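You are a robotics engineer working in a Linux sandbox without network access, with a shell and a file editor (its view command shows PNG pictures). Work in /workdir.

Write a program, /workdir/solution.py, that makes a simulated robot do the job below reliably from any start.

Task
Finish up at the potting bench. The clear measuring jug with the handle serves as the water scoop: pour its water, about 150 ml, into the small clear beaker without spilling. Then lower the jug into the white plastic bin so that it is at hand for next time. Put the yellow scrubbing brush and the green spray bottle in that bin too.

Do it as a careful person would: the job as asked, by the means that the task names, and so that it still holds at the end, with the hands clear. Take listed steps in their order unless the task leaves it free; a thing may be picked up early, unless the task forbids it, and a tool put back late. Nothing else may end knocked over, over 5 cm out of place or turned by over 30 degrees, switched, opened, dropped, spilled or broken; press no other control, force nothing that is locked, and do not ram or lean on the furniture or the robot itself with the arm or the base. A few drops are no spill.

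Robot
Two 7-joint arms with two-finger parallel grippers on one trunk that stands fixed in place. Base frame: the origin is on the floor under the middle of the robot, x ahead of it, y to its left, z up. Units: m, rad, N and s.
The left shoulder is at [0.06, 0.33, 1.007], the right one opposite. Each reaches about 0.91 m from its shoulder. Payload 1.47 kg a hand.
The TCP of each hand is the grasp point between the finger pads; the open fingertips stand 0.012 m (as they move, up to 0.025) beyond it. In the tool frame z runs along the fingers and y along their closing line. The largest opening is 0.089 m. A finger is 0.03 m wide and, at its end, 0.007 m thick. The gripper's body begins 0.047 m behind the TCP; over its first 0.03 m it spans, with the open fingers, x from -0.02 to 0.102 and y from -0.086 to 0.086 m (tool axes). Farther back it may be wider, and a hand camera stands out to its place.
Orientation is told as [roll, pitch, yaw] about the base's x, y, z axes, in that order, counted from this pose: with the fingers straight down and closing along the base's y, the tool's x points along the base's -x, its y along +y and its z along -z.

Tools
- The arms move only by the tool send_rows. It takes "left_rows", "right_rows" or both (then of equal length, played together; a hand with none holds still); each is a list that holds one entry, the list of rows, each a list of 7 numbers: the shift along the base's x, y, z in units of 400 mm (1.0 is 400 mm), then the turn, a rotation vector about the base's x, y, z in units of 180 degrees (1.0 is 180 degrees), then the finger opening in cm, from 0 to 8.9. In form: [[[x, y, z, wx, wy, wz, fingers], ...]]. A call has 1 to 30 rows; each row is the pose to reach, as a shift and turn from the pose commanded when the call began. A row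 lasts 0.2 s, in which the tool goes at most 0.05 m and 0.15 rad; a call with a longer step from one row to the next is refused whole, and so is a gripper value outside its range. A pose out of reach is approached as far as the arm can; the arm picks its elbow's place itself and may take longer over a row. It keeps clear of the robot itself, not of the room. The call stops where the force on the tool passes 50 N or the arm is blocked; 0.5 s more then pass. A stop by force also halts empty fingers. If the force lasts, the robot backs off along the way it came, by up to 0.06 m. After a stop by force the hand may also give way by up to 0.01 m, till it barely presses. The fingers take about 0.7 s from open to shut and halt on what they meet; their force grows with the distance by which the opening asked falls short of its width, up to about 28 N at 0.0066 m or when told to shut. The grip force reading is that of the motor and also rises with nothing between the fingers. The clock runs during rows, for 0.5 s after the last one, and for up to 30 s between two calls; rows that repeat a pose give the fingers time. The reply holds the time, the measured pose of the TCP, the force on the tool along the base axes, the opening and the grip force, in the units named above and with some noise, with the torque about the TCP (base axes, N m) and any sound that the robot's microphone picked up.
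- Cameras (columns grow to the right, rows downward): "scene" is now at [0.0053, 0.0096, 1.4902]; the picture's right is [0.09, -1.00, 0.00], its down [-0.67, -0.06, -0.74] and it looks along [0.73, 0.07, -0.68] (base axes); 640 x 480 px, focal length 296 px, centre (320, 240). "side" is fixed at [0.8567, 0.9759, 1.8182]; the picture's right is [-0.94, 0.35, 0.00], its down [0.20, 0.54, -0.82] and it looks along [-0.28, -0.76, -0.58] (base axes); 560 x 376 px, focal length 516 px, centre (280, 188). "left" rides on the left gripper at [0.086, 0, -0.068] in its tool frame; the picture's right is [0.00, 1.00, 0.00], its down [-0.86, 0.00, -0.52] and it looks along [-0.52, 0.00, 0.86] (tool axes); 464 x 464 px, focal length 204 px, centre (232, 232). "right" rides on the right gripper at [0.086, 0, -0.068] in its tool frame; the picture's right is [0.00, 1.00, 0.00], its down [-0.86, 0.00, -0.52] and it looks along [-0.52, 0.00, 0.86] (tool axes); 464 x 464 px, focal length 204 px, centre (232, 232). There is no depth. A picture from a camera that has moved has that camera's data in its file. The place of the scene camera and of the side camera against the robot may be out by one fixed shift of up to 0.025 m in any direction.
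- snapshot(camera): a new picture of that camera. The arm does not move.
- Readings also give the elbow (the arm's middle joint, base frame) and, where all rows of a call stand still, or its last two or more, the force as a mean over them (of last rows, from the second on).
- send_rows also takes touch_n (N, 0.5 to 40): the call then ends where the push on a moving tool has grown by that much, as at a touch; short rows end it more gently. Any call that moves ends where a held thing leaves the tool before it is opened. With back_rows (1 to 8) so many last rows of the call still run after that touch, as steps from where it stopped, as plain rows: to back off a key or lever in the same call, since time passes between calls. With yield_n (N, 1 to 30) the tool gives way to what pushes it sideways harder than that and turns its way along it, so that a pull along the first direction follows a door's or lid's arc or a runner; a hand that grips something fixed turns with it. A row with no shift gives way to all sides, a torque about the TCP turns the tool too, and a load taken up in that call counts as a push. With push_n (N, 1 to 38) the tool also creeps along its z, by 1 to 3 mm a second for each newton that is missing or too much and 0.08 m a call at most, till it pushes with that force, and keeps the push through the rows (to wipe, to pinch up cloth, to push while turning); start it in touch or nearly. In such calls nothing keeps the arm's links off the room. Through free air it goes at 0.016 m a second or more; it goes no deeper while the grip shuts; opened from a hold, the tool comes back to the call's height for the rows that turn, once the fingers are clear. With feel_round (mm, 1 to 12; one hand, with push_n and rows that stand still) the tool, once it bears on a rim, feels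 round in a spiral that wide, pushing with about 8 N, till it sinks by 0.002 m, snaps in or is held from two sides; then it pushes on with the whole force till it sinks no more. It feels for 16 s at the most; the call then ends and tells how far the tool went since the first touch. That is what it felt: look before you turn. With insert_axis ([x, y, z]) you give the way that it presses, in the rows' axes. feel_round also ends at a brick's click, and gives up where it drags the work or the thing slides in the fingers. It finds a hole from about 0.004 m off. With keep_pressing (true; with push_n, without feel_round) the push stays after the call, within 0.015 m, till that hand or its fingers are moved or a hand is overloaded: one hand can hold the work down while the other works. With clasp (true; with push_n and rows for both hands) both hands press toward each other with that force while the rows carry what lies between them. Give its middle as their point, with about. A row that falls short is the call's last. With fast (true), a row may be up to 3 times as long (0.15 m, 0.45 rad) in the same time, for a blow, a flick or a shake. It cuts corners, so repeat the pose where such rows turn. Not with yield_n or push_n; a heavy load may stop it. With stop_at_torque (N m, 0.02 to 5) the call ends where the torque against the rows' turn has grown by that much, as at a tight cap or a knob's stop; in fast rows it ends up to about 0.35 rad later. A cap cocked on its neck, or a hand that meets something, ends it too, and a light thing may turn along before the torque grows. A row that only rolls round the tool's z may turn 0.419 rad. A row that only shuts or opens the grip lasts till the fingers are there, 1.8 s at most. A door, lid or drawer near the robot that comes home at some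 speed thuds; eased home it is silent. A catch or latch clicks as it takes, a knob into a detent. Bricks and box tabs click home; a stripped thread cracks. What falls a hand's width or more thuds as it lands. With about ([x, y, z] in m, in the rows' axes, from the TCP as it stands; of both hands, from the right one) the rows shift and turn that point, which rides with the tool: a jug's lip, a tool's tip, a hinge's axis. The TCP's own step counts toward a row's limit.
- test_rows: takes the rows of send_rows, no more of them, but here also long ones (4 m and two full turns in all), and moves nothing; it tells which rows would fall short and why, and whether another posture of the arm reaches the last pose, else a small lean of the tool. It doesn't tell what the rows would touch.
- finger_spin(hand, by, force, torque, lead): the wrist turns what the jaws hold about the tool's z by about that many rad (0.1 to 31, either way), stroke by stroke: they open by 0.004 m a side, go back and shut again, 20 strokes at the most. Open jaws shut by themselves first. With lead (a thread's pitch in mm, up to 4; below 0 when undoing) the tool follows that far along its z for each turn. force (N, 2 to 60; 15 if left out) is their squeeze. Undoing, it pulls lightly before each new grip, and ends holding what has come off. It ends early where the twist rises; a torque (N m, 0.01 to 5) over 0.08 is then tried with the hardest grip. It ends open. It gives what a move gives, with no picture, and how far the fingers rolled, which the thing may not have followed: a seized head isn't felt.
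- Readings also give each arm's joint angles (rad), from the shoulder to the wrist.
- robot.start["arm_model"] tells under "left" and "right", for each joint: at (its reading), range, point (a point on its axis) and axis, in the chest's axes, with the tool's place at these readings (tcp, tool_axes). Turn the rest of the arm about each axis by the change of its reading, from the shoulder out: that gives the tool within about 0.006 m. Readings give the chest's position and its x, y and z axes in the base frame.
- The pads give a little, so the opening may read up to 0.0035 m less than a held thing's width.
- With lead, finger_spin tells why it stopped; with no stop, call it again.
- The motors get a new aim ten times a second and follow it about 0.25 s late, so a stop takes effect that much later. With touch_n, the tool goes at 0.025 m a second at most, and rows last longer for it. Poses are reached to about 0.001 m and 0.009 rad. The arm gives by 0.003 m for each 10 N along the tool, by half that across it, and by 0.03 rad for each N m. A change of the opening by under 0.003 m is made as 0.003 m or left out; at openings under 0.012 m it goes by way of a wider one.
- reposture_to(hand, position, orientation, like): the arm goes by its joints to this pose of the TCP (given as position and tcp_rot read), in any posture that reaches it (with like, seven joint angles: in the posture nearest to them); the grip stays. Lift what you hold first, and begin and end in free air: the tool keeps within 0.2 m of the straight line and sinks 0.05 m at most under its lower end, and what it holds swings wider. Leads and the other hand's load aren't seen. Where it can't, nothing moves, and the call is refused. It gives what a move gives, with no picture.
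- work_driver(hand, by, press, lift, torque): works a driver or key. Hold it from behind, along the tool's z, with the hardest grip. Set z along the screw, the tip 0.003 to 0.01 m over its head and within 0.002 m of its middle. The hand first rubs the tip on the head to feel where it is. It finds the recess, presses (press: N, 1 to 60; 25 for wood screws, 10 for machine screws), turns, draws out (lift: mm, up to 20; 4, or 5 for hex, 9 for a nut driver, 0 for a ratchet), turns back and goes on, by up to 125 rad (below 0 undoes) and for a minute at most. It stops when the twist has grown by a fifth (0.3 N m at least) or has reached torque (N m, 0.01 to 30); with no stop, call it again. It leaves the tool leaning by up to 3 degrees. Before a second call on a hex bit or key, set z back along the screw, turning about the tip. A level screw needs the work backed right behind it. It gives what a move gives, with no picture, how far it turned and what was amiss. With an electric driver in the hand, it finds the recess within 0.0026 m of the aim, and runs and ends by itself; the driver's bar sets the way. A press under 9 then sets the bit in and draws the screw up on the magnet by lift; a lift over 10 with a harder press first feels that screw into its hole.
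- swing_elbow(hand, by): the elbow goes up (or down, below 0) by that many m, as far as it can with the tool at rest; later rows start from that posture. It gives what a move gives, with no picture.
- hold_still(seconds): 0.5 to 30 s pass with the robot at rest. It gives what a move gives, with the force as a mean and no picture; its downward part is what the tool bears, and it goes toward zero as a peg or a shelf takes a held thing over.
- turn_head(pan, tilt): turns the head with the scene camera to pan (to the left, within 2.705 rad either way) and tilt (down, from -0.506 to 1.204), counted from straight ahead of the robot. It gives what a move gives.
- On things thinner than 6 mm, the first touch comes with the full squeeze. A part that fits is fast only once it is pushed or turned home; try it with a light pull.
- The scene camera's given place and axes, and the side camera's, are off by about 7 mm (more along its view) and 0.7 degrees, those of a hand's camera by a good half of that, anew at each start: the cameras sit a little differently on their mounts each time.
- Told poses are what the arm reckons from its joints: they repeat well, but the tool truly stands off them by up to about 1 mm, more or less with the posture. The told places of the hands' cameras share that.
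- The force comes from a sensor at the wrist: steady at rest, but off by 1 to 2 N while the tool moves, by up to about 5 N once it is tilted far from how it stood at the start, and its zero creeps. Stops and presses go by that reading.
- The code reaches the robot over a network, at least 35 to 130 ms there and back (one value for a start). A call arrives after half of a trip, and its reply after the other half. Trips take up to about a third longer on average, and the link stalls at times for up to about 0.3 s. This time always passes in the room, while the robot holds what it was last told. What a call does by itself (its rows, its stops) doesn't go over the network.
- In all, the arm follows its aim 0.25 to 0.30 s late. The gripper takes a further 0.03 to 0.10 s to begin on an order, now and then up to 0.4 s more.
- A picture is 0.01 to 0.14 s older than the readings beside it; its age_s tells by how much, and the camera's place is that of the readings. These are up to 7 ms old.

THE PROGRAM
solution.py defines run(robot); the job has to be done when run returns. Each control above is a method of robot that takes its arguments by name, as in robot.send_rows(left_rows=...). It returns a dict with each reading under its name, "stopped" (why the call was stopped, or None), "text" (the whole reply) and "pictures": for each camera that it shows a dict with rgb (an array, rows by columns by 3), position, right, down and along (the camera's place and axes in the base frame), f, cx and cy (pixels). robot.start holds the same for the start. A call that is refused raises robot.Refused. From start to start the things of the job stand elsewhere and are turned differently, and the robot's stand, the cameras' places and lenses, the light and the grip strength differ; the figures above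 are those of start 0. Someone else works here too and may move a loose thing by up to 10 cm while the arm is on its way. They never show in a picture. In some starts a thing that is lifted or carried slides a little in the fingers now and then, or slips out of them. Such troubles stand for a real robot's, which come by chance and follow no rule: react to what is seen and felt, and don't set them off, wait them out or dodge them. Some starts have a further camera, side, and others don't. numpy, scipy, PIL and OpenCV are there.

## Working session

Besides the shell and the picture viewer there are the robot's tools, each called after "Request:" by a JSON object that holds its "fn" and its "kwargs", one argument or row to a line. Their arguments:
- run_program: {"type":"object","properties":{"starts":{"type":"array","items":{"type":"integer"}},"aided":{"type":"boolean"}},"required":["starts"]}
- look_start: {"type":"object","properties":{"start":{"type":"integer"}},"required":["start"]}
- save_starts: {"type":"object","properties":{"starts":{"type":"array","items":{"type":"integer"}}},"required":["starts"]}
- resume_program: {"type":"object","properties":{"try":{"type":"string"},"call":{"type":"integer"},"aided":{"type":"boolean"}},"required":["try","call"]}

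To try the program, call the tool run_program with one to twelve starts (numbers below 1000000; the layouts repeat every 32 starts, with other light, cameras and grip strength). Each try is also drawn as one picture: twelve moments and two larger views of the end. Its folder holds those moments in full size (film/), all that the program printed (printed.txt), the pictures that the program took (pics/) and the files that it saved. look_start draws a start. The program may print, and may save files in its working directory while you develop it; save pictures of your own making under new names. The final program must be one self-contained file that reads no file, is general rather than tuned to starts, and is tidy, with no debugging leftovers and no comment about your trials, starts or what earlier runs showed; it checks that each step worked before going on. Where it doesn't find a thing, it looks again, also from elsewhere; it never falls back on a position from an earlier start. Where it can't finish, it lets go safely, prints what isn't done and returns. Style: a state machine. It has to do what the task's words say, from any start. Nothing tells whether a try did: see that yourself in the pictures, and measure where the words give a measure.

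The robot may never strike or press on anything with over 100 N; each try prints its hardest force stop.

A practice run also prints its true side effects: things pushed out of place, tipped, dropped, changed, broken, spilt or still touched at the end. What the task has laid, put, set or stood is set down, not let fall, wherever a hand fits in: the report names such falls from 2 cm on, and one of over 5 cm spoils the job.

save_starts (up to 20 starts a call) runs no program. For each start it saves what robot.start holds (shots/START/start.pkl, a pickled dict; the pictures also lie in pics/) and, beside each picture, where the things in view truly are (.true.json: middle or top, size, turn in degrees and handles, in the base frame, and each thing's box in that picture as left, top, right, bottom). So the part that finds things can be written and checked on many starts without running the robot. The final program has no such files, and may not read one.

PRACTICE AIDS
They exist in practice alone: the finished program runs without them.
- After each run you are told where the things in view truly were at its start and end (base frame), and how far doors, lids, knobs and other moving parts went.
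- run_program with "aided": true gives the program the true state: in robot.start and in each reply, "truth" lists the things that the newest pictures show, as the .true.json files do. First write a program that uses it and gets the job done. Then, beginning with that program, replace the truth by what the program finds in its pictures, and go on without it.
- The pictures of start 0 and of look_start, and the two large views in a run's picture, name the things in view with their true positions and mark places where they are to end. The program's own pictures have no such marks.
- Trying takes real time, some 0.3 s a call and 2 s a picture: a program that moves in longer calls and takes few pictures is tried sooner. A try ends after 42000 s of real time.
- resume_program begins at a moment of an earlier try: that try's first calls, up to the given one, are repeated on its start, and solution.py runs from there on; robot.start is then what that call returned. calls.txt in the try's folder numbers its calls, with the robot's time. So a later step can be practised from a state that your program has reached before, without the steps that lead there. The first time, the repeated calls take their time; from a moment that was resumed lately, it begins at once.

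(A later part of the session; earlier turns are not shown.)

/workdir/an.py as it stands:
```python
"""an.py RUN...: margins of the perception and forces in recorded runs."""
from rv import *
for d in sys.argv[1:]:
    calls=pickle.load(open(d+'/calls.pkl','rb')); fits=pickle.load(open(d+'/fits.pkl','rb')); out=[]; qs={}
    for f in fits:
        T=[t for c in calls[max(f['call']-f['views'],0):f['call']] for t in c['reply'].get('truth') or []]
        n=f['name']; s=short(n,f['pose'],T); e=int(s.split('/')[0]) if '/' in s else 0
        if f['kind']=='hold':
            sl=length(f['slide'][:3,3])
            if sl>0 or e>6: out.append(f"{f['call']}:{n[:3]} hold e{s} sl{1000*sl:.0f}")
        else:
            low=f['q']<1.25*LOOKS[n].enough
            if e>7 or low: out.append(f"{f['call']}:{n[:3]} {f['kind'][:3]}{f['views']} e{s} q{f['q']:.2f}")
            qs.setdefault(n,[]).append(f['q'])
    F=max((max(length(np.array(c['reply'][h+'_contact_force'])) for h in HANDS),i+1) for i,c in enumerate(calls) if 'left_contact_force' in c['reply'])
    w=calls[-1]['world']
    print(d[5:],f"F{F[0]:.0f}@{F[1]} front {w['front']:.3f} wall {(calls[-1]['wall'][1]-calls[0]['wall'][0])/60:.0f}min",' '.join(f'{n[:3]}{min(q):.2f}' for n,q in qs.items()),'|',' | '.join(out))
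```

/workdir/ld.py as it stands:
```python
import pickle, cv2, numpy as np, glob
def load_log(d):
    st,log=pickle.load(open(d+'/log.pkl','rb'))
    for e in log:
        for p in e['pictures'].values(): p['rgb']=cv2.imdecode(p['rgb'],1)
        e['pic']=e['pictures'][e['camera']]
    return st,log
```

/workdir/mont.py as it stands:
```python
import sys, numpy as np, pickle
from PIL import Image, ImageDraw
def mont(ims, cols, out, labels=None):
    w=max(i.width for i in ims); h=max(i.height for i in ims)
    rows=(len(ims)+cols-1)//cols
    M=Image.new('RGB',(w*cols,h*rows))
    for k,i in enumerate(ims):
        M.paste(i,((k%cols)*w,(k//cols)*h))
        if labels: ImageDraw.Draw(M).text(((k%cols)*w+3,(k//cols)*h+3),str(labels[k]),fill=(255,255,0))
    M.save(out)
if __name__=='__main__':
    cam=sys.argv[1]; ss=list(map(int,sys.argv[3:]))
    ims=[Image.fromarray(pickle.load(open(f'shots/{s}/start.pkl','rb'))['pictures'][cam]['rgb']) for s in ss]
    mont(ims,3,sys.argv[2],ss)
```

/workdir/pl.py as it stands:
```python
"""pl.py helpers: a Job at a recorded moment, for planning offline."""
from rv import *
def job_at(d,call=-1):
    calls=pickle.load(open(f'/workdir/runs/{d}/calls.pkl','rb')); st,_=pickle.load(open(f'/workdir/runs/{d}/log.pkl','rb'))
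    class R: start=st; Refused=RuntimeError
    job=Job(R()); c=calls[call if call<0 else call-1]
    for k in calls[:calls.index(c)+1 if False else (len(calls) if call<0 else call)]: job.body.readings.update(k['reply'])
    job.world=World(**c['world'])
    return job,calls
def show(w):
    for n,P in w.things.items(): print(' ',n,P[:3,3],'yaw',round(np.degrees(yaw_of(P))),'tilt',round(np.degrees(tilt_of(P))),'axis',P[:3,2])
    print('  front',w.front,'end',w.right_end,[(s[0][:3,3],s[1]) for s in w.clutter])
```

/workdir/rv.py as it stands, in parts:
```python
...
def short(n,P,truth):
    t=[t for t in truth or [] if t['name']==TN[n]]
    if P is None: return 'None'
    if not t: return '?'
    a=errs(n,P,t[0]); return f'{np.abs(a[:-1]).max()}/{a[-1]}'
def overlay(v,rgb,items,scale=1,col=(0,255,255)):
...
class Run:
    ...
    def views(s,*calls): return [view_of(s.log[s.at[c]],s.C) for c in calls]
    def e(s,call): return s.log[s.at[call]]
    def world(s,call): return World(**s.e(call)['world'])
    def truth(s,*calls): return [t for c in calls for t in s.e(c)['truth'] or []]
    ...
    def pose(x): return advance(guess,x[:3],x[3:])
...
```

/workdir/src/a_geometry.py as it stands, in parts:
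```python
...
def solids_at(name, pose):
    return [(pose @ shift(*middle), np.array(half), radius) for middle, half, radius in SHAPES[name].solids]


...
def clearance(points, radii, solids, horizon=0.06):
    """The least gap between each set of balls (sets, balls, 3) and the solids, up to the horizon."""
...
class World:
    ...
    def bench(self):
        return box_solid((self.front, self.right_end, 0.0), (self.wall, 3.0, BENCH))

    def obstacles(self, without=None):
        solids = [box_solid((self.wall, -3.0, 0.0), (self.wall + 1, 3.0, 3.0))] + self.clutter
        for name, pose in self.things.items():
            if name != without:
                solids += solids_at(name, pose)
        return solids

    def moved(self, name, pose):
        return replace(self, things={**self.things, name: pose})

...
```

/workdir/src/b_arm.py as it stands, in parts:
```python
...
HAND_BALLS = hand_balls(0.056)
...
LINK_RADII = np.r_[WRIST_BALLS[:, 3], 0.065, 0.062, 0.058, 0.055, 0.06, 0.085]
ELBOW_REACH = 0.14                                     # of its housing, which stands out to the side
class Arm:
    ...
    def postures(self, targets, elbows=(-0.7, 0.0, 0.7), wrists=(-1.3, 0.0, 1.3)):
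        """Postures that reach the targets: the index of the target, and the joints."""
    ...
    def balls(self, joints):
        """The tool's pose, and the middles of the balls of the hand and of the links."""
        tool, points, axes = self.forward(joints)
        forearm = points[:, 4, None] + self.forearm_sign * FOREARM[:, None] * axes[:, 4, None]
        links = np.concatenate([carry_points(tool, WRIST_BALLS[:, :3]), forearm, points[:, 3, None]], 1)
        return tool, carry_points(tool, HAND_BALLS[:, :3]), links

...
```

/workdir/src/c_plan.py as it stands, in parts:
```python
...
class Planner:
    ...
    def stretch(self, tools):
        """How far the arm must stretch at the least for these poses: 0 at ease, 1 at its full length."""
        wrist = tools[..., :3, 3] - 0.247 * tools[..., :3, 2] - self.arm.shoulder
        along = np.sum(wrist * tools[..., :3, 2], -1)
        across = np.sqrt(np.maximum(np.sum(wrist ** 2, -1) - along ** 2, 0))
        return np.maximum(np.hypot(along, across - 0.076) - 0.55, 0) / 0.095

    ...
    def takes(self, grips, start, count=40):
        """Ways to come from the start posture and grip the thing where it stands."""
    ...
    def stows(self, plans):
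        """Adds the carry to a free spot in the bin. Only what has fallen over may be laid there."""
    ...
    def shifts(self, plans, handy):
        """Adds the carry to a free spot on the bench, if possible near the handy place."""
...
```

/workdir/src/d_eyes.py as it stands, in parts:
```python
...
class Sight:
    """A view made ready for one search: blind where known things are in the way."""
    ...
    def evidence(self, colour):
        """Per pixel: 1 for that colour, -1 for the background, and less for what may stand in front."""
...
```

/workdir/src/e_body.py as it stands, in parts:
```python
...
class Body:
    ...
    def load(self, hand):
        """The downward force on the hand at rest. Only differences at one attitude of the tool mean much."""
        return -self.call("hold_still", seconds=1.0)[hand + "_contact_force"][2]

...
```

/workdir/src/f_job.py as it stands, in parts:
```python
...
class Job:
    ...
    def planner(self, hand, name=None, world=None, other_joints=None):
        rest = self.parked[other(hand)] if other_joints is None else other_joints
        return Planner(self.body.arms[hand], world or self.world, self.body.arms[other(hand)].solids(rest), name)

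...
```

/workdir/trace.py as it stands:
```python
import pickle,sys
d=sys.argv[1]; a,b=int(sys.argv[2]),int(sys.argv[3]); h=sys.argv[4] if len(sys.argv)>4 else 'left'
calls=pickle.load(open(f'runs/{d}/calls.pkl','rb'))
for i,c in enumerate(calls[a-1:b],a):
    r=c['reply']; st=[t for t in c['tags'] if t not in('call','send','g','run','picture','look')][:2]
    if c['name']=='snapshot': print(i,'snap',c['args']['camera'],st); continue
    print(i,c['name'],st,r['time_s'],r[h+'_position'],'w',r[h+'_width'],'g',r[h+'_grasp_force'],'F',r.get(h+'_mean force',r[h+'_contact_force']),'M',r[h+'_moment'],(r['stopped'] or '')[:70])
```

```bash
cd /workdir && export OMP_NUM_THREADS=1 && python3 trace.py 016_start13 100 150 left | cut -c1-200; timeout 300 python3 an.py runs/016_start13 | cut -c1-1500
```

```text
100 snap left ['approach', '<module>']
101 send_rows ['follow', 'take'] 198.9 [0.5958, 0.1755, 1.1106] w 0.0557 g 0.1 F [-2.2, -0.3, -0.2] M [0.03, -0.21, 0.18] 
102 hold_still ['load', 'take'] 200.5 [0.5959, 0.1752, 1.1105] w 0.0557 g 0.1 F [-2.21, -0.33, -0.27] M [0.02, -0.23, 0.17] 
103 send_rows ['set_fingers', 'take'] 201.8 [0.5958, 0.1752, 1.1104] w 0.0241 g 27.7 F [-2.12, -0.07, -0.29] M [0.11, 0.0, 0.17] 
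104 hold_still ['set_fingers', 'take'] 202.9 [0.5958, 0.1751, 1.1104] w 0.0241 g 27.5 F [-1.97, 0.32, -0.22] M [0.02, -0.26, 0.19] 
105 snap left ['check_hold', 'take']
106 send_rows ['follow', 'take'] 204.6 [0.5959, 0.1753, 1.1352] w 0.0241 g 27.4 F [-2.2, -0.2, -5.8] M [0.03, -0.21, 0.17] 
107 hold_still ['load', 'take'] 206.2 [0.5958, 0.1752, 1.1348] w 0.0241 g 28.1 F [-2.26, -0.19, -5.79] M [0.04, -0.18, 0.16] 
108 snap left ['check_hold', 'take']
109 send_rows ['follow', 'bring'] 211.1 [0.7671, 0.0141, 1.2538] w 0.0241 g 27.6 F [-2.6, 0.1, -5.3] M [0.05, -0.2, 0.15] 
110 snap left ['check_hold', 'look_all_round']
111 snap right ['look_all_round', 'bring']
112 snap scene ['look_all_round', 'bring']
113 send_rows ['follow', 'bring'] 213.9 [0.7678, 0.015, 1.2462] w 0.0241 g 27.5 F [-2.2, -0.2, -5.7] M [0.05, -0.18, 0.15] 
114 snap left ['check_hold', 'look_all_round']
115 snap right ['look_all_round', 'bring']
116 snap scene ['look_all_round', 'bring']
117 send_rows ['follow', 'bring'] 220.8 [0.7677, 0.0159, 1.1438] w 0.0241 g 28.0 F [-2.0, -0.1, -5.9] M [0.03, -0.19, 0.12] 
118 hold_still ['load', 'lower_until_borne'] 222.4 [0.7678, 0.016, 1.1434] w 0.0241 g 28.1 F [-2.15, -0.08, -5.84] M [0.04, -0.19, 0.13] 
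119 send_rows ['lower_until_borne', 'set_down'] 226.7 [0.7678, 0.0164, 1.1146] w 0.0241 g 28.0 F [-2.1, -0.6, -3.1] M [-0.04, -0.19, 0.13] stopped in row 18 (left hand): the force on the tool changed 
120 send_rows ['lower_until_borne', 'set_down'] 227.6 [0.7679, 0.0161, 1.1146] w 0.0241 g 27.8 F [-2.2, -0.5, -2.2] M [0.01, -0.15, 0.13] 
121 hold_still ['load', 'lower_until_borne'] 229.2 [0.7678, 0.0161, 1.1146] w 0.0241 g 27.7 F [-2.16, -0.5, -1.4] M [0.0, -0.18, 0.14] 
122 send_rows ['set_fingers', 'open_and_leave'] 231.6 [0.768, 0.016, 1.1134] w 0.0557 g 0.1 F [-2.17, 0.03, -0.62] M [-0.01, -0.24, 0.12] 
123 hold_still ['set_fingers', 'open_and_leave'] 232.8 [0.768, 0.016, 1.1135] w 0.0557 g 0.1 F [-2.17, 0.04, -0.37] M [-0.01, -0.22, 0.11] 
124 send_rows ['follow', 'draw_back'] 235.2 [0.6885, 0.0579, 1.2064] w 0.0557 g 0.1 F [-2.2, 0.1, -0.4] M [-0.01, -0.23, 0.11] 
125 snap left ['set_down', '<module>']
126 reposture_to ['swing', 'swing_to'] 239.0 [0.3009, 0.5802, 1.2797] w 0.0557 g 0.0 F [-1.9, -0.1, -0.4] M [0.0, -0.21, 0.12] 
127 send_rows ['follow', 'go_to_lookout'] 241.8 [0.3294, 0.3001, 1.2907] w 0.0557 g 0.0 F [-2.3, 0.5, -0.5] M [-0.04, -0.28, 0.0] 
128 send_rows ['follow', 'go_to_lookout'] 243.8 [0.3293, 0.3005, 1.2909] w 0.0557 g 0.1 F [-2.0, 0.6, -0.6] M [-0.06, -0.27, -0.01] 
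129 snap left ['survey', '<module>']
130 snap right ['survey', '<module>']
131 snap scene ['survey', '<module>']
132 reposture_to ['swing', 'swing_to'] 249.0 [0.3294, 0.3005, 1.2908] w 0.0557 g 0.1 F [-2.0, 0.5, -0.5] M [-0.05, -0.25, 0.0] 
133 send_rows ['set_fingers', 'approach'] 249.8 [0.3293, 0.3005, 1.2909] w 0.0557 g 0.1 F [-2.15, 0.48, -0.46] M [-0.04, -0.27, 0.01] 
134 hold_still ['set_fingers', 'approach'] 251.0 [0.3293, 0.3005, 1.2909] w 0.0557 g 0.0 F [-2.16, 0.47, -0.45] M [-0.05, -0.27, 0.0] 
135 reposture_to ['swing', 'swing_to'] 253.8 [0.6718, 0.0634, 1.1844] w 0.0557 g 0.1 F [-3.1, -0.5, -0.7] M [0.01, -0.23, 0.24] 
136 snap left ['approach', '<module>']
137 hold_still ['recover', '<module>'] 255.9 [0.672, 0.0636, 1.1842] w 0.0557 g 0.1 F [-3.08, -0.46, -0.54] M [0.02, -0.23, 0.26] 
138 send_rows ['set_fingers', 'open_and_leave'] 256.7 [0.672, 0.0636, 1.1842] w 0.0557 g 0.2 F [-3.07, -0.47, -0.55] M [0.02, -0.22, 0.24] 
139 hold_still ['set_fingers', 'open_and_leave'] 257.8 [0.672, 0.0636, 1.1842] w 0.0557 g 0.1 F [-3.07, -0.47, -0.54] M [0.01, -0.23, 0.25] 
140 send_rows ['follow', 'draw_back'] 260.3 [0.6723, 0.0634, 1.3144] w 0.0557 g 0.0 F [-2.9, -0.6, -0.7] M [0.01, -0.23, 0.26] 
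141 reposture_to ['swing', 'swing_to'] 263.6 [0.2996, 0.5805, 1.2804] w 0.0557 g 0.0 F [-2.0, 0.1, -0.1] M [0.0, -0.2, 0.11] 
142 send_rows ['follow', 'go_to_lookout'] 265.7 [0.3307, 0.3, 1.289] w 0.0557 g 0.1 F [-2.1, 0.5, -0.6] M [-0.05, -0.28, 0.0] 
143 send_rows ['follow', 'go_to_lookout'] 267.9 [0.3305, 0.3003, 1.2896] w 0.0557 g 0.0 F [-2.3, 0.4, -0.4] M [-0.03, -0.28, 0.03] 
144 snap left ['survey', '<module>']
145 snap right ['survey', '<module>']
146 snap scene ['survey', '<module>']
147 reposture_to ['swing', 'swing_to'] 273.1 [0.3306, 0.2999, 1.2896] w 0.0557 g 0.1 F [-2.1, 0.2, -0.6] M [-0.01, -0.27, 0.04] 
148 send_rows ['set_fingers', 'approach'] 274.0 [0.3305, 0.2999, 1.2896] w 0.0557 g 0.1 F [-2.23, 0.19, -0.64] M [-0.02, -0.28, 0.04] 
149 hold_still ['set_fingers', 'approach'] 275.1 [0.3305, 0.3, 1.2896] w 0.0557 g 0.1 F [-2.21, 0.21, -0.61] M [-0.02, -0.29, 0.04] 
150 reposture_to ['swing', 'swing_to'] 278.0 [0.6721, 0.0638, 1.1846] w 0.0557 g 0.0 F [-2.8, -0.4, -0.7] M [0.01, -0.25, 0.24] 
016_start13 F6@118 front 0.346 wall 61min bin0.96 bru0.98 bot-0.02 jug0.39 bea0.32 | 8:bea any2 e4/0 q0.32 | 38:jug hold e1/-1 sl1 | 110:bot hold e6/-1 sl6 | 114:bot hold e7/0 sl2 | 125:bot aro1 e135/0 q0.00 | 131:bot aro3 e1/0 q0.53 | 136:bot aro1 e4/0 q0.33 | 146:bot aro3 e2/0 q0.55 | 151:bot aro1 e4/0 q0.32 | 161:bot aro3 e3/0 q0.53 | 161:bea aro3 e3/0 q0.34 | 166:bot aro1 e4/0 q0.33 | 176:bot aro3 e1/0 q0.52 | 181:bot aro1 e116/0 q-0.00 | 191:bot aro3 e2/0 q0.54 | 196:bot aro1 e4/0 q0.35 | 206:bot aro3 e1/0 q0.55 | 211:bot aro1 e137/0 q-0.01 | 221:bot aro3 e1/0 q0.55 | 221:bea aro3 e4/0 q0.34 | 226:bot aro1 e130/0 q-0.01 | 236:bot aro3 e2/0 q0.53 | 241:bot aro1 e116/0 q-0.00 | 251:bot aro3 e1/0 q0.55 | 256:bot aro1 e4/0 q0.32 | 266:bot aro3 e1/0 q0.55 | 266:bea aro3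 e3/0 q0.33 | 271:bot aro1 e4/0 q0.32 | 281:bot aro3 e1/0 q0.55 | 286:bot aro1 e4/0 q0.32 | 296:bot aro3 e2/0 q0.54 | 296:bea aro3 e4/0 q0.33 | 301:bot aro1 e3/0 q0.32 | 311:bot aro3 e1/0 q0.56 | 316:bot aro1 e3/0 q0.35 | 326:bot aro3 e2/0 q0.55 | 331:bot aro1 e4/0 q0.27 | 341:bot aro3 e2/0 q0.55 | 341:bea aro3 e3/0 q0.34 | 346:bot aro1 e113/0 q-0.02 | 356:bot aro3 e1/0 q0.53 | 356:bea aro3 e3/0 q0.32 | 361:bot aro1 e4/0 q0.27 | 371:bot aro3 e1/0 q0.54 | 376:bot aro1 e4/0 q0.32 | 386:bot aro3 e1/0 q0.55 | 391:bot aro1 e4/0 q0.32 | 401:bot aro3 e1/0 q0.53 | 406:bot aro1 e4/0 q0.29 | 416:bot aro3 e1/0 q0.54 | 416:bea aro3 e3/0 q0.34 | 421:bot aro1 e4/0 q0.27 | 431:bot aro3 e1/0 q0.55 | 431:bea aro3 e3/0 q0.33 | 4
```

```bash
cd /workdir && export OMP_NUM_THREADS=1 && cat > a2.py <<'EOF'
from rv import *
r=Run('016_start13'); ims=[]
for c in (125,136,129,130):
    v=r.views(c)[0]; w=r.world(c); e=r.e(c)
    P=w.things['bottle']
    ims.append(Image.fromarray(overlay(v,e['pic']['rgb'],[('bottle',P)],1)))
    s=Sight(v,w,'bottle')
    ev=np.dstack([s.evidence('orange'),s.evidence('green'),s.open*2-1])
    ims.append(Image.fromarray(np.uint8(np.clip(127+127*ev,0,255))))
W=Image.new('RGB',(464*4,464*2))
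for k,im in enumerate(ims): W.paste(im,((k//2)*464,(k%2)*464))
W.save('v/a2.png')
EOF
timeout 500 python3 a2.py
```

```text
(no output)
```

View /workdir/v/a2.png

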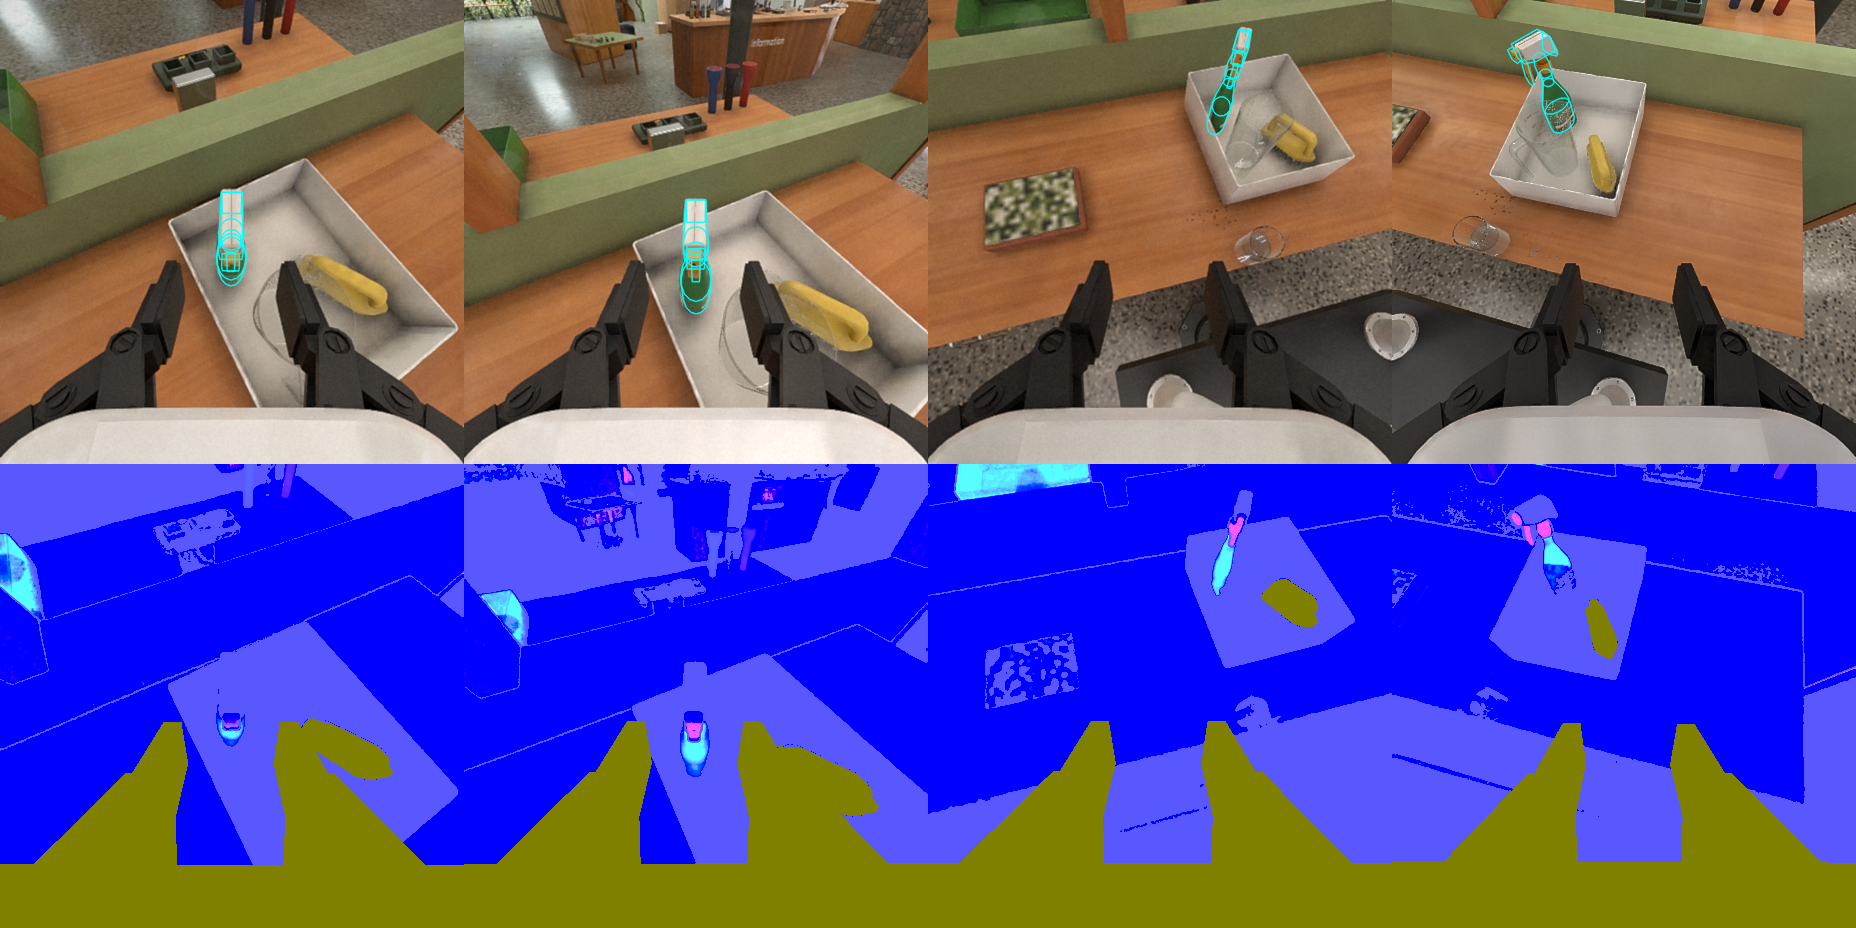

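```bash
cd /workdir && export OMP_NUM_THREADS=1 && cat >> pl.py <<'EOF'
def why(job,hand,name,only=None):
    p=job.planner(hand,name); g=job.grips[name]; pose=job.world.things[name]
    tools=np.array([x.tool for x in g]); idx,j=p.arm.postures(pose@tools)
    print(hand,'stretch',np.round(p.stretch(pose@tools),1).tolist())
    for i,q in zip(idx,j):
        tool,hb,links=p.arm.balls(q[None])
        parts={'bench':[job.world.bench()],'wall':job.world.obstacles()[:1],'clutter':job.world.clutter,**{n:solids_at(n,P) for n,P in job.world.things.items()}}
        out=[]
        for n,s in parts.items():
            a=clearance(hb,HAND_BALLS[:,3],s)[0] if n!=name else 1; b=[clearance(links[:,k:k+1],LINK_RADII[k],s)[0] for k in range(links.shape[1])]; c=clearance(links[:,-1:],ELBOW_REACH,s)[0] if n!=name else 1
            if a<0.006: out.append(f'{n}:hand{1000*a:.0f}')
            if min(b)<0.006: out.append(f'{n}:link{np.argmin(b)}:{1000*min(b):.0f}')
            if c<0.006: out.append(f'{n}:elbow{1000*c:.0f}')
        print('  grip',i,np.round(q,1),out)
EOF
cat > a1.py <<'EOF'
from pl import *
job,calls=job_at('016_start31'); why(job,'left','bottle')
job,calls=job_at('016_start16'); r=Run('016_start16')
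fits=pickle.load(open('runs/016_start16/fits.pkl','rb')); f=[f for f in fits if f['name']=='bottle'][-1]; print(f['q'],short('bottle',f['pose'],r.truth(116,117,118)))
job.world=job.world.moved('bottle',f['pose']); show(job.world); why(job,'left','bottle')
p=job.planner('left','bottle'); t=p.takes(job.grips['bottle'],job.lookout['left'],8); print(len(t))
if len(t): print(t.choice,len(p.stows(t)),len(p.shifts(t,(0.48,0.13))))
EOF
timeout 500 python3 a1.py
```

```text
left stretch [3.1, 2.2, 1.2, 0.5, 5.0, 5.4, 5.4, 4.9, 2.5, 2.9, 3.4, 3.8, 4.1, 4.2, 3.3, 2.9, 2.3, 1.7, 1.4, 1.1, 0.6, 0.4, 0.4, 0.5, 0.6, 0.4, 0.4, 0.5, 4.3, 4.6, 4.7, 4.6, 4.3, 4.6, 4.7, 4.6]
  grip 3 [ 0.1  0.9  0.7  1.1 -2.   1.2  1.8] ['jug:link6:4']
  grip 3 [ 0.4  0.8 -0.1  1.1 -1.5  0.9  1.8] ['jug:link6:4']
  grip 3 [ 0.8  1.  -0.8  1.1 -0.9  0.6  1.7] ['jug:link6:4']
  grip 3 [ 0.9  1.1 -1.1  1.2 -0.5  0.5  1.6] ['jug:link6:4']
  grip 3 [ 0.8  0.9 -0.7  1.1 -1.   0.6  1.8] ['jug:link6:4']
  grip 3 [ 1.   1.3 -1.4  1.2  0.2  0.4  1.2] ['jug:link6:4']
  grip 20 [-0.   1.   0.7  1.1 -1.8  1.   1.6] ['bin:hand0', 'bin:link3:5', 'bottle:link0:-23']
  grip 20 [ 0.2  0.9  0.3  1.1 -1.5  0.8  1.6] ['bin:hand0', 'bin:link3:5', 'bottle:link0:-23']
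  grip 20 [ 0.5  0.9 -0.4  1.1 -0.9  0.5  1.5] ['bin:hand0', 'bin:link3:5', 'bottle:link0:-23']
  grip 20 [ 0.7  1.  -0.7  1.1 -0.5  0.4  1.3] ['bin:hand0', 'bin:link3:5', 'bottle:link0:-23']
  grip 20 [ 0.3  0.9 -0.   1.1 -1.2  0.7  1.6] ['bin:hand0', 'bin:link3:5', 'bottle:link0:-23']
  grip 20 [ 0.8  1.1 -0.8  1.1 -0.3  0.4  1.2] ['bin:hand0', 'bin:link3:5', 'bottle:link0:-23']
  grip 20 [ 0.9  1.2 -1.   1.2  0.1  0.4  1. ] ['bin:hand0', 'bin:link3:5', 'bottle:link0:-23']
  grip 20 [ 0.9  1.3 -1.2  1.1  0.5  0.4  0.8] ['bin:hand0', 'bin:link7:-6', 'bottle:link0:-23']
  grip 21 [ 0.   1.   0.7  1.2 -2.1  1.   1.9] ['bin:hand-4', 'bin:link6:-37', 'bottle:link0:2', 'jug:link6:-5']
  grip 21 [ 0.6  1.  -0.4  1.2 -1.4  0.6  2. ] ['bin:hand-4', 'bin:link6:-37', 'bottle:link0:2', 'jug:link6:-5']
  grip 21 [ 0.4  0.9 -0.1  1.2 -1.7  0.7  2. ] ['bin:hand-4', 'bin:link6:-37', 'bottle:link0:2', 'jug:link6:-5']
  grip 21 [ 0.8  1.1 -0.8  1.2 -1.   0.4  1.9] ['bin:hand-4', 'bin:link6:-37', 'bottle:link0:2', 'jug:link6:-5']
  grip 21 [ 1.   1.6 -1.5  1.2  0.7  0.3  0.9] ['bench:elbow-5', 'bin:hand-4', 'bin:link6:-37', 'bottle:link0:2', 'jug:link6:-5']
  grip 21 [ 1.   1.7 -1.7  1.2  1.1  0.4  0.7] ['bench:link11:-2', 'bench:elbow-34', 'bin:hand-4', 'bin:link6:-37', 'bottle:link0:2', 'jug:link6:-5']
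  grip 21 [ 1.   1.7 -1.6  1.2  1.   0.4  0.8] ['bench:link7:3', 'bench:elbow-26', 'bin:hand-4', 'bin:link6:-37', 'bottle:link0:2', 'jug:link6:-5']
  grip 21 [ 1.   1.3 -1.3  1.3 -0.1  0.2  1.4] ['bin:hand-4', 'bin:link6:-37', 'bottle:link0:2', 'jug:link6:-5']
  grip 22 [ 0.   1.   0.6  1.2 -2.4  1.2  2.1] ['bench:link2:-7', 'bin:hand-5', 'bin:link6:-61', 'jug:link6:-8']
  grip 22 [ 0.4  1.  -0.   1.2 -2.   0.9  2.3] ['bench:link2:-7', 'bin:hand-5', 'bin:link6:-61', 'jug:link6:-8']
  grip 22 [ 0.8  1.1 -0.8  1.2 -1.5  0.6  2.4] ['bench:link2:-7', 'bin:hand-5', 'bin:link6:-61', 'jug:link6:-8']
  grip 22 [ 1.   1.7 -1.6  1.3  0.1  0.2  1.6] ['bench:link2:-7', 'bench:elbow-25', 'bin:hand-5', 'bin:link6:-61', 'jug:link6:-8']
  grip 23 [ 0.1  1.2  0.6  1.2 -2.8  1.5  2.3] ['bench:hand-6', 'bench:link6:-88', 'bin:hand-3', 'bin:link6:-32', 'jug:link6:5']
  grip 23 [-0.   1.3  0.8  1.2 -2.9  1.5  2.2] ['bench:hand-6', 'bench:link6:-88', 'bin:hand-3', 'bin:link6:-32', 'jug:link6:5']
  grip 23 [ 0.7  1.2 -0.6  1.1 -1.9  1.1  2.6] ['bench:hand-6', 'bench:link6:-88', 'bin:hand-3', 'bin:link7:-37', 'jug:link6:5']
  grip 23 [ 0.4  1.1  0.   1.1 -2.3  1.3  2.5] ['bench:hand-6', 'bench:link6:-88', 'bin:hand-3', 'bin:link6:-32', 'jug:link6:5']
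  grip 24 [ 0.   1.   0.7  1.1 -1.7  1.  -1.5] ['bench:link0:-6', 'bin:hand0', 'bin:link3:5']
  grip 24 [ 0.7  1.  -0.8  1.1 -0.4  0.4 -1.9] ['bench:link0:-6', 'bin:hand0', 'bin:link3:5']
  grip 24 [ 0.6  0.9 -0.4  1.1 -0.8  0.5 -1.7] ['bench:link0:-6', 'bin:hand0', 'bin:link3:5']
  grip 24 [ 0.3  0.9 -0.   1.1 -1.2  0.7 -1.6] ['bench:link0:-6', 'bin:hand0', 'bin:link3:5']
  grip 25 [ 0.   1.   0.6  1.2 -2.1  1.  -1.2] ['bench:link0:-32', 'bin:hand-4', 'bin:link6:-37', 'jug:link6:-5']
  grip 25 [-0.2  1.9  2.1  1.3  3.   1.4 -1.9] ['bench:link12:-59', 'bench:elbow-114', 'bin:hand-3', 'bin:link6:-37', 'jug:link6:-5']
  grip 25 [ 0.7  1.  -0.7  1.2 -1.2  0.5 -1.2] ['bench:link0:-32', 'bin:hand-4', 'bin:link6:-37', 'jug:link6:-5']
  grip 25 [ 0.4  0.9 -0.   1.2 -1.7  0.7 -1.1] ['bench:link0:-32', 'bin:hand-4', 'bin:link6:-37', 'jug:link6:-5']
  grip 25 [ 0.9  1.2 -1.   1.2 -0.7  0.3 -1.4] ['bench:link0:-32', 'bin:hand-4', 'bin:link6:-37', 'jug:link6:-5']
  grip 26 [-0.3  1.7  1.7  1.3  3.   1.4 -1.6] ['bench:link0:-53', 'bench:elbow-80', 'bin:hand-5', 'bin:link6:-61', 'jug:link6:-8']
  grip 26 [ 0.   1.   0.6  1.2 -2.4  1.2 -1. ] ['bench:link0:-53', 'bin:hand-5', 'bin:link6:-61', 'jug:link6:-8']
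  grip 26 [ 0.2  1.   0.3  1.2 -2.2  1.1 -0.9] ['bench:link0:-53', 'bin:hand-5', 'bin:link6:-61', 'jug:link6:-8']
  grip 26 [ 0.6  1.  -0.3  1.2 -1.9  0.8 -0.8] ['bench:link0:-53', 'bin:hand-5', 'bin:link6:-61', 'jug:link6:-8']
  grip 26 [ 0.4  1.  -0.   1.2 -2.   0.9 -0.8] ['bench:link0:-53', 'bin:hand-5', 'bin:link6:-61', 'jug:link6:-8']
  grip 26 [ 0.8  1.1 -0.8  1.2 -1.6  0.6 -0.8] ['bench:link0:-53', 'bin:hand-5', 'bin:link6:-61', 'jug:link6:-8']
  grip 26 [ 1.   1.3 -1.2  1.2 -1.   0.3 -0.9] ['bench:link0:-53', 'bin:hand-5', 'bin:link6:-61', 'jug:link6:-8']
  grip 27 [ 0.1  1.2  0.5  1.2 -2.7  1.4 -0.8] ['bench:hand-6', 'bench:link6:-88', 'bin:hand-3', 'bin:link6:-32', 'jug:link6:5']
  grip 27 [-0.2  1.5  1.2  1.2  3.   1.5 -1.2] ['bench:hand-6', 'bench:link6:-88', 'bench:elbow-39', 'bin:hand-3', 'bin:link6:-32', 'jug:link6:5']
  grip 27 [ 0.6  1.2 -0.4  1.1 -2.1  1.1 -0.6] ['bench:hand-6', 'bench:link6:-88', 'bin:hand-3', 'bin:link7:-35', 'jug:link6:5']
  grip 27 [ 0.4  1.1 -0.1  1.1 -2.3  1.3 -0.6] ['bench:hand-6', 'bench:link6:-88', 'bin:hand-3', 'bin:link6:-32', 'jug:link6:5']
  grip 27 [ 0.9  1.5 -1.2  1.1 -1.3  0.7 -0.5] ['bench:hand-6', 'bench:link6:-88', 'bench:elbow-9', 'bin:hand-3', 'bin:link8:-42', 'jug:link6:5']
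  grip 27 [ 0.8  1.3 -0.7  1.1 -1.8  1.  -0.5] ['bench:hand-6', 'bench:link6:-88', 'bin:hand-3', 'bin:link7:-38', 'jug:link6:5']
0.6333515567244536 4/2
  bin [ 0.737 -0.182  0.9  ] yaw 105 tilt 0 axis [0. 0. 1.]
  brush [ 0.83  -0.223  0.904] yaw -165 tilt 0 axis [0. 0. 1.]
  jug [ 0.664 -0.17   0.904] yaw 142 tilt 0 axis [0. 0. 1.]
  beaker [ 0.406 -0.067  0.9  ] yaw 161 tilt 0 axis [0. 0. 1.]
  bottle [0.681 0.238 0.939] yaw -30 tilt 97 axis [ 0.504  0.855 -0.125]
  front 0.3460000000000002 end -0.6999999999999997 [(array([0.636, 0.585, 0.92 ]), array([0.105, 0.12 , 0.02 ]))]
left stretch [3.6, 3.1, 2.4, 1.7, 3.8, 3.4, 2.8, 2.1, 2.7, 3.3, 4.0, 4.4, 4.6, 4.3, 3.9, 3.3, 2.5, 1.5, 0.8, 0.1, 1.3, 1.0, 0.6, 0.2, 1.3, 1.0, 0.6, 0.2, 1.6, 1.4, 1.0, 0.6, 1.6, 1.4, 1.0, 0.6]
  grip 18 [-0.9  1.5  1.2  0.9  0.5  1.2 -0.3] ['bench:hand-64', 'bench:link6:-70', 'bench:elbow-22', 'clutter:hand-33', 'clutter:link7:-81']
  grip 18 [-0.8  1.4  0.8  0.9  0.9  1.3 -0.4] ['bench:hand-64', 'bench:link6:-70', 'bench:elbow-4', 'clutter:hand-33', 'clutter:link7:-80']
  grip 18 [-0.3  1.3 -0.4  0.9  2.   1.8 -0.4] ['bench:hand-64', 'bench:link6:-70', 'bench:elbow3', 'clutter:hand-33', 'clutter:link7:-76']
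  grip 18 [-0.4  1.3 -0.1  0.9  1.7  1.7 -0.5] ['bench:hand-64', 'bench:link6:-70', 'clutter:hand-33', 'clutter:link7:-75']
  grip 18 [-0.7  1.3  0.6  0.9  1.   1.4 -0.4] ['bench:hand-64', 'bench:link6:-70', 'bench:elbow2', 'clutter:hand-33', 'clutter:link7:-78']
  grip 18 [-0.7  1.3  0.4  0.9  1.3  1.5 -0.4] ['bench:hand-64', 'bench:link6:-70', 'clutter:hand-33', 'clutter:link7:-76']
  grip 18 [-0.2  1.3 -0.6  0.9  2.2  1.9 -0.4] ['bench:hand-64', 'bench:link6:-70', 'bench:elbow-5', 'clutter:hand-33', 'clutter:link7:-79']
  grip 19 [-0.9  1.1  0.7  1.4  1.3  1.1 -0.7] ['bench:hand-62', 'bench:link6:-63', 'clutter:hand-31', 'clutter:link6:-57']
  grip 19 [-1.   1.2  0.8  1.4  1.2  1.  -0.6] ['bench:hand-62', 'bench:link6:-63', 'clutter:hand-31', 'clutter:link6:-57']
  grip 19 [-1.1  1.4  1.2  1.4  0.7  0.7 -0.5] ['bench:hand-62', 'bench:link6:-63', 'clutter:hand-31', 'clutter:link7:-67']
  grip 19 [-0.5  1.   0.1  1.4  1.7  1.4 -0.7] ['bench:hand-62', 'bench:link6:-63', 'clutter:hand-31', 'clutter:link6:-57']
  grip 19 [-0.3  1.  -0.2  1.4  1.9  1.5 -0.7] ['bench:hand-62', 'bench:link6:-63', 'clutter:hand-31', 'clutter:link6:-57']
  grip 19 [-0.7  1.   0.4  1.4  1.6  1.3 -0.7] ['bench:hand-62', 'bench:link6:-63', 'clutter:hand-31', 'clutter:link6:-57']
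  grip 19 [-0.2  1.  -0.4  1.4  2.1  1.7 -0.6] ['bench:hand-62', 'bench:link6:-63', 'clutter:hand-31', 'clutter:link6:-57']
  grip 19 [-0.   1.1 -0.6  1.4  2.2  1.8 -0.6] ['bench:hand-62', 'bench:link6:-63', 'clutter:hand-31', 'clutter:link7:-60']
  grip 21 [-0.3  1.1  0.7  0.7 -0.3  1.7  1.2] ['bench:hand5', 'bottle:link0:2']
  grip 21 [-0.3  1.   0.6  0.7 -0.2  1.7  1.1] ['bench:hand5', 'bottle:link0:2']
  grip 21 [-0.4  1.2  1.2  0.7 -0.7  1.7  1.3] ['bench:hand5', 'bottle:link0:2']
  grip 21 [ 0.1  1.  -0.4  0.7  0.7  1.8  0.9] ['bench:hand5', 'bottle:link0:2']
  grip 21 [ 0.1  1.  -0.6  0.6  0.8  1.8  0.8] ['bench:hand4', 'bottle:link0:2']
  grip 21 [-0.1  1.   0.1  0.7  0.3  1.7  1. ] ['bench:hand5', 'bottle:link0:2']
  grip 21 [-0.2  1.   0.3  0.7  0.1  1.7  1.1] ['bench:hand5', 'bottle:link0:2']
  grip 22 [-0.3  0.8  0.6  1.1 -0.3  1.4  1.2] ['bench:hand6']
  grip 22 [-0.4  0.8  0.7  1.1 -0.4  1.4  1.3] ['bench:hand6']
  grip 22 [-0.5  1.   1.2  1.  -0.8  1.5  1.4] ['bench:hand6']
  grip 22 [-0.   0.7  0.1  1.1  0.1  1.4  1.1] ['bench:hand6']
  grip 22 [-0.1  0.7  0.3  1.1 -0.1  1.4  1.1] ['bench:hand6']
  grip 22 [ 0.3  0.8 -0.5  1.1  0.5  1.4  0.9] ['bench:hand6']
  grip 23 [-0.3  0.7  0.7  1.4 -0.7  1.2  1.5] ['bench:hand5']
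  grip 23 [-0.5  0.9  1.1  1.3 -1.   1.4  1.6] ['bench:hand5']
  grip 23 [-0.   0.6  0.2  1.4 -0.3  1.1  1.3] ['bench:hand5']
  grip 23 [ 0.1  0.6  0.   1.4 -0.2  1.1  1.3] ['bench:hand5']
  grip 23 [ 0.5  0.6 -0.6  1.4  0.1  1.1  1.1] ['bench:hand5']
  grip 25 [-0.3  1.   0.6  0.7 -0.2  1.7 -2. ] ['bench:hand5']
  grip 25 [ 0.   1.  -0.3  0.7  0.5  1.7 -2.2] ['bench:hand5']
  grip 25 [ 0.1  1.  -0.5  0.7  0.7  1.8 -2.3] ['bench:hand5']
  grip 25 [ 0.1  1.  -0.6  0.6  0.8  1.8 -2.3] ['bench:hand4']
  grip 25 [-0.1  1.   0.2  0.7  0.2  1.7 -2.1] ['bench:hand5']
  grip 25 [-0.1  1.  -0.   0.7  0.3  1.7 -2.2] ['bench:hand5']
  grip 25 [ 2.8 -1.1 -2.3  0.7 -0.4  1.7 -1.9] ['bench:hand5']
  grip 26 [-0.4  0.8  0.7  1.1 -0.4  1.4 -1.9] ['bench:hand6']
  grip 26 [ 0.   0.7 -0.   1.1  0.1  1.4 -2.1] ['bench:hand6']
  grip 26 [-0.2  0.7  0.3  1.1 -0.1  1.4 -2. ] ['bench:hand6']
  grip 26 [ 0.2  0.8 -0.4  1.1  0.4  1.4 -2.2] ['bench:hand6']
  grip 26 [ 0.6  1.1 -1.3  1.   1.2  1.7 -2.5] ['bench:hand6']
  grip 26 [ 0.5  0.9 -0.9  1.1  0.7  1.5 -2.4] ['bench:hand6']
  grip 26 [ 0.4  0.8 -0.6  1.1  0.6  1.5 -2.3] ['bench:hand6']
  grip 27 [-0.3  0.7  0.7  1.4 -0.7  1.2 -1.7] ['bench:hand5']
  grip 27 [ 0.1  0.6 -0.   1.4 -0.2  1.1 -1.9] ['bench:hand5']
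  grip 27 [-0.2  0.6  0.5  1.4 -0.5  1.2 -1.7] ['bench:hand5']
  grip 27 [ 0.7  0.7 -0.8  1.4  0.3  1.1 -2.2] ['bench:hand5']
  grip 27 [ 0.6  0.7 -0.7  1.4  0.2  1.1 -2.1] ['bench:hand5']
  grip 27 [ 0.3  0.6 -0.2  1.4 -0.1  1.1 -1.9] ['bench:hand5']
  grip 27 [ 0.9  1.1 -1.4  1.3  1.   1.4 -2.5] ['bench:hand5']
  grip 31 [ 0.2  1.5  0.1  1.1 -2.6  2.4 -0.9] ['bench:hand-82', 'bench:link6:-251', 'bench:elbow-59']
  grip 31 [-0.2  1.6  0.7  1.1  2.7  2.4 -1.3] ['bench:hand-82', 'bench:link6:-251', 'bench:elbow-93']
  grip 31 [-0.1  1.6  0.5  1.1  3.   2.4 -1.2] ['bench:hand-82', 'bench:link6:-251', 'bench:elbow-80']
  grip 31 [ 0.6  1.6 -0.7  1.  -1.7  2.  -0.6] ['bench:hand-82', 'bench:link6:-251', 'bench:elbow-77']
  grip 31 [ 0.4  1.5 -0.1  1.1 -2.3  2.3 -0.7] ['bench:hand-82', 'bench:link6:-251', 'bench:elbow-61']
  grip 31 [ 0.4  1.5 -0.2  1.1 -2.2  2.3 -0.7] ['bench:hand-82', 'bench:link6:-251', 'bench:elbow-62']
  grip 35 [-0.4  1.9  1.1  1.   2.   2.2  1.6] ['bench:hand-82', 'bench:link7:-253', 'bench:elbow-124']
  grip 35 [ 0.2  1.5  0.1  1.1 -2.6  2.4  2.3] ['bench:hand-82', 'bench:link6:-251', 'bench:elbow-59']
  grip 35 [ 0.1  1.5  0.3  1.1 -3.   2.4  2.1] ['bench:hand-82', 'bench:link6:-251', 'bench:elbow-65']
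  grip 35 [-0.2  1.6  0.7  1.1  2.7  2.4  1.8] ['bench:hand-82', 'bench:link6:-251', 'bench:elbow-93']
  grip 35 [-0.2  1.7  0.8  1.1  2.5  2.3  1.7] ['bench:hand-82', 'bench:link6:-251', 'bench:elbow-111']
  grip 35 [ 0.5  1.5 -0.4  1.  -2.   2.2  2.5] ['bench:hand-82', 'bench:link6:-251', 'bench:elbow-69']
  grip 35 [ 0.3  1.5 -0.1  1.1 -2.4  2.3  2.4] ['bench:hand-82', 'bench:link6:-251', 'bench:elbow-60']
0
```

```bash
cd /workdir && export OMP_NUM_THREADS=1 && python3 - <<'EOF'
import pickle
calls=pickle.load(open('runs/016_start21/calls.pkl','rb'))
last=None
for i,c in enumerate(calls,1):
    st=[t for t in c['tags'] if t in('survey','approach','take','bring_to_beaker','pour','tip_back','bring','set_down','recover')]
    k=(st[-1] if st else None, c['errand'] and (c['errand']['name'],c['errand']['hand']))
    if k!=last: print(i,k,c['reply'].get('time_s'))
    last=k
EOF
timeout 300 python3 an.py runs/016_start{4,30,12,14,15,18,19,20,21}
```

```text
1 (None, None) 1.2
2 ('survey', None) 4.0
9 ('approach', ('jug', 'left')) 20.1
16 ('take', ('jug', 'left')) 31.5
24 ('bring_to_beaker', ('jug', 'left')) 45.2
27 ('pour', ('jug', 'left')) None
36 ('tip_back', ('jug', 'left')) 81.0
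39 ('bring', ('jug', 'left')) 89.2
44 ('set_down', ('jug', 'left')) 97.1
52 ('survey', None) 112.7
58 ('approach', ('brush', 'right')) 130.6
65 ('take', ('brush', 'right')) 142.0
73 ('bring', ('brush', 'right')) 155.5
78 ('set_down', ('brush', 'right')) 158.8
86 ('survey', None) 172.6
92 ('approach', ('brush', 'right')) 182.7
99 ('take', ('brush', 'right')) 191.9
107 ('set_down', ('brush', 'right')) 200.6
144 ('recover', ('brush', 'right')) 243.7
148 ('bring', ('brush', 'right')) 247.2
153 ('set_down', ('brush', 'right')) 250.7
161 ('survey', None) 263.1
167 ('approach', ('brush', 'right')) 273.4
174 ('take', ('brush', 'right')) 282.6
182 ('bring', ('brush', 'right')) 296.8
188 ('set_down', ('brush', 'right')) 306.8
196 ('survey', None) 320.7
202 ('approach', ('bottle', 'left')) 330.8
210 ('take', ('bottle', 'left')) 342.7
218 ('bring', ('bottle', 'left')) 356.6
223 ('set_down', ('bottle', 'left')) 364.2
231 ('survey', None) 380.1
016_start4 F6@112 front 0.394 wall 36min bin0.97 bru0.98 bot0.81 jug0.45 bea0.38 | 
016_start30 F5@103 front 0.346 wall 37min bin0.96 bru0.98 bot0.62 jug0.45 bea0.38 | 26:jug hold e9/-3 sl4 | 28:jug hold e7/-3 sl0 | 37:jug hold e9/-3 sl0 | 39:jug hold e9/-2 sl0 | 118:bot aro1 e1/0 q0.62
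016_start12 F6@106 front 0.342 wall 35min bin0.95 bru0.95 bot0.78 jug0.58 bea0.41 | 
016_start14 F6@108 front 0.342 wall 35min bin0.95 bru0.88 bot0.80 jug0.53 bea0.39 | 29:jug hold e6/-1 sl4 | 38:jug hold e7/-1 sl0 | 40:jug hold e7/-3 sl0
016_start15 F8@123 front 0.346 wall 39min bin0.96 bru0.98 bot0.27 jug0.55 bea0.45 | 124:bot hold e2/0 sl2 | 135:bot aro1 e3/0 q0.27 | 141:bot aro3 e1/0 q0.57
016_start18 F6@111 front 0.342 wall 36min bin0.95 bru0.92 bot0.81 jug0.46 bea0.44 | 28:jug hold e2/0 sl2
016_start19 F6@108 front 0.342 wall 36min bin0.93 bru0.97 bot0.79 jug0.61 bea0.35 | 8:bea any2 e9/0 q0.52 | 38:jug hold e1/0 sl0
016_start20 F4@107 front 0.294 wall 35min bin0.96 bru0.96 bot0.80 jug0.51 bea0.41 | 39:jug hold e5/1 sl2
016_start21 F8@222 front 0.394 wall 41min bin0.97 bru0.98 bot0.82 jug0.59 bea0.38 | 29:jug hold e3/1 sl1 | 38:jug hold e2/-1 sl1 | 106:bru hold e16/0 sl9 | 145:bru hold e16/0 sl0 | 149:bru hold e17/0 sl0
```

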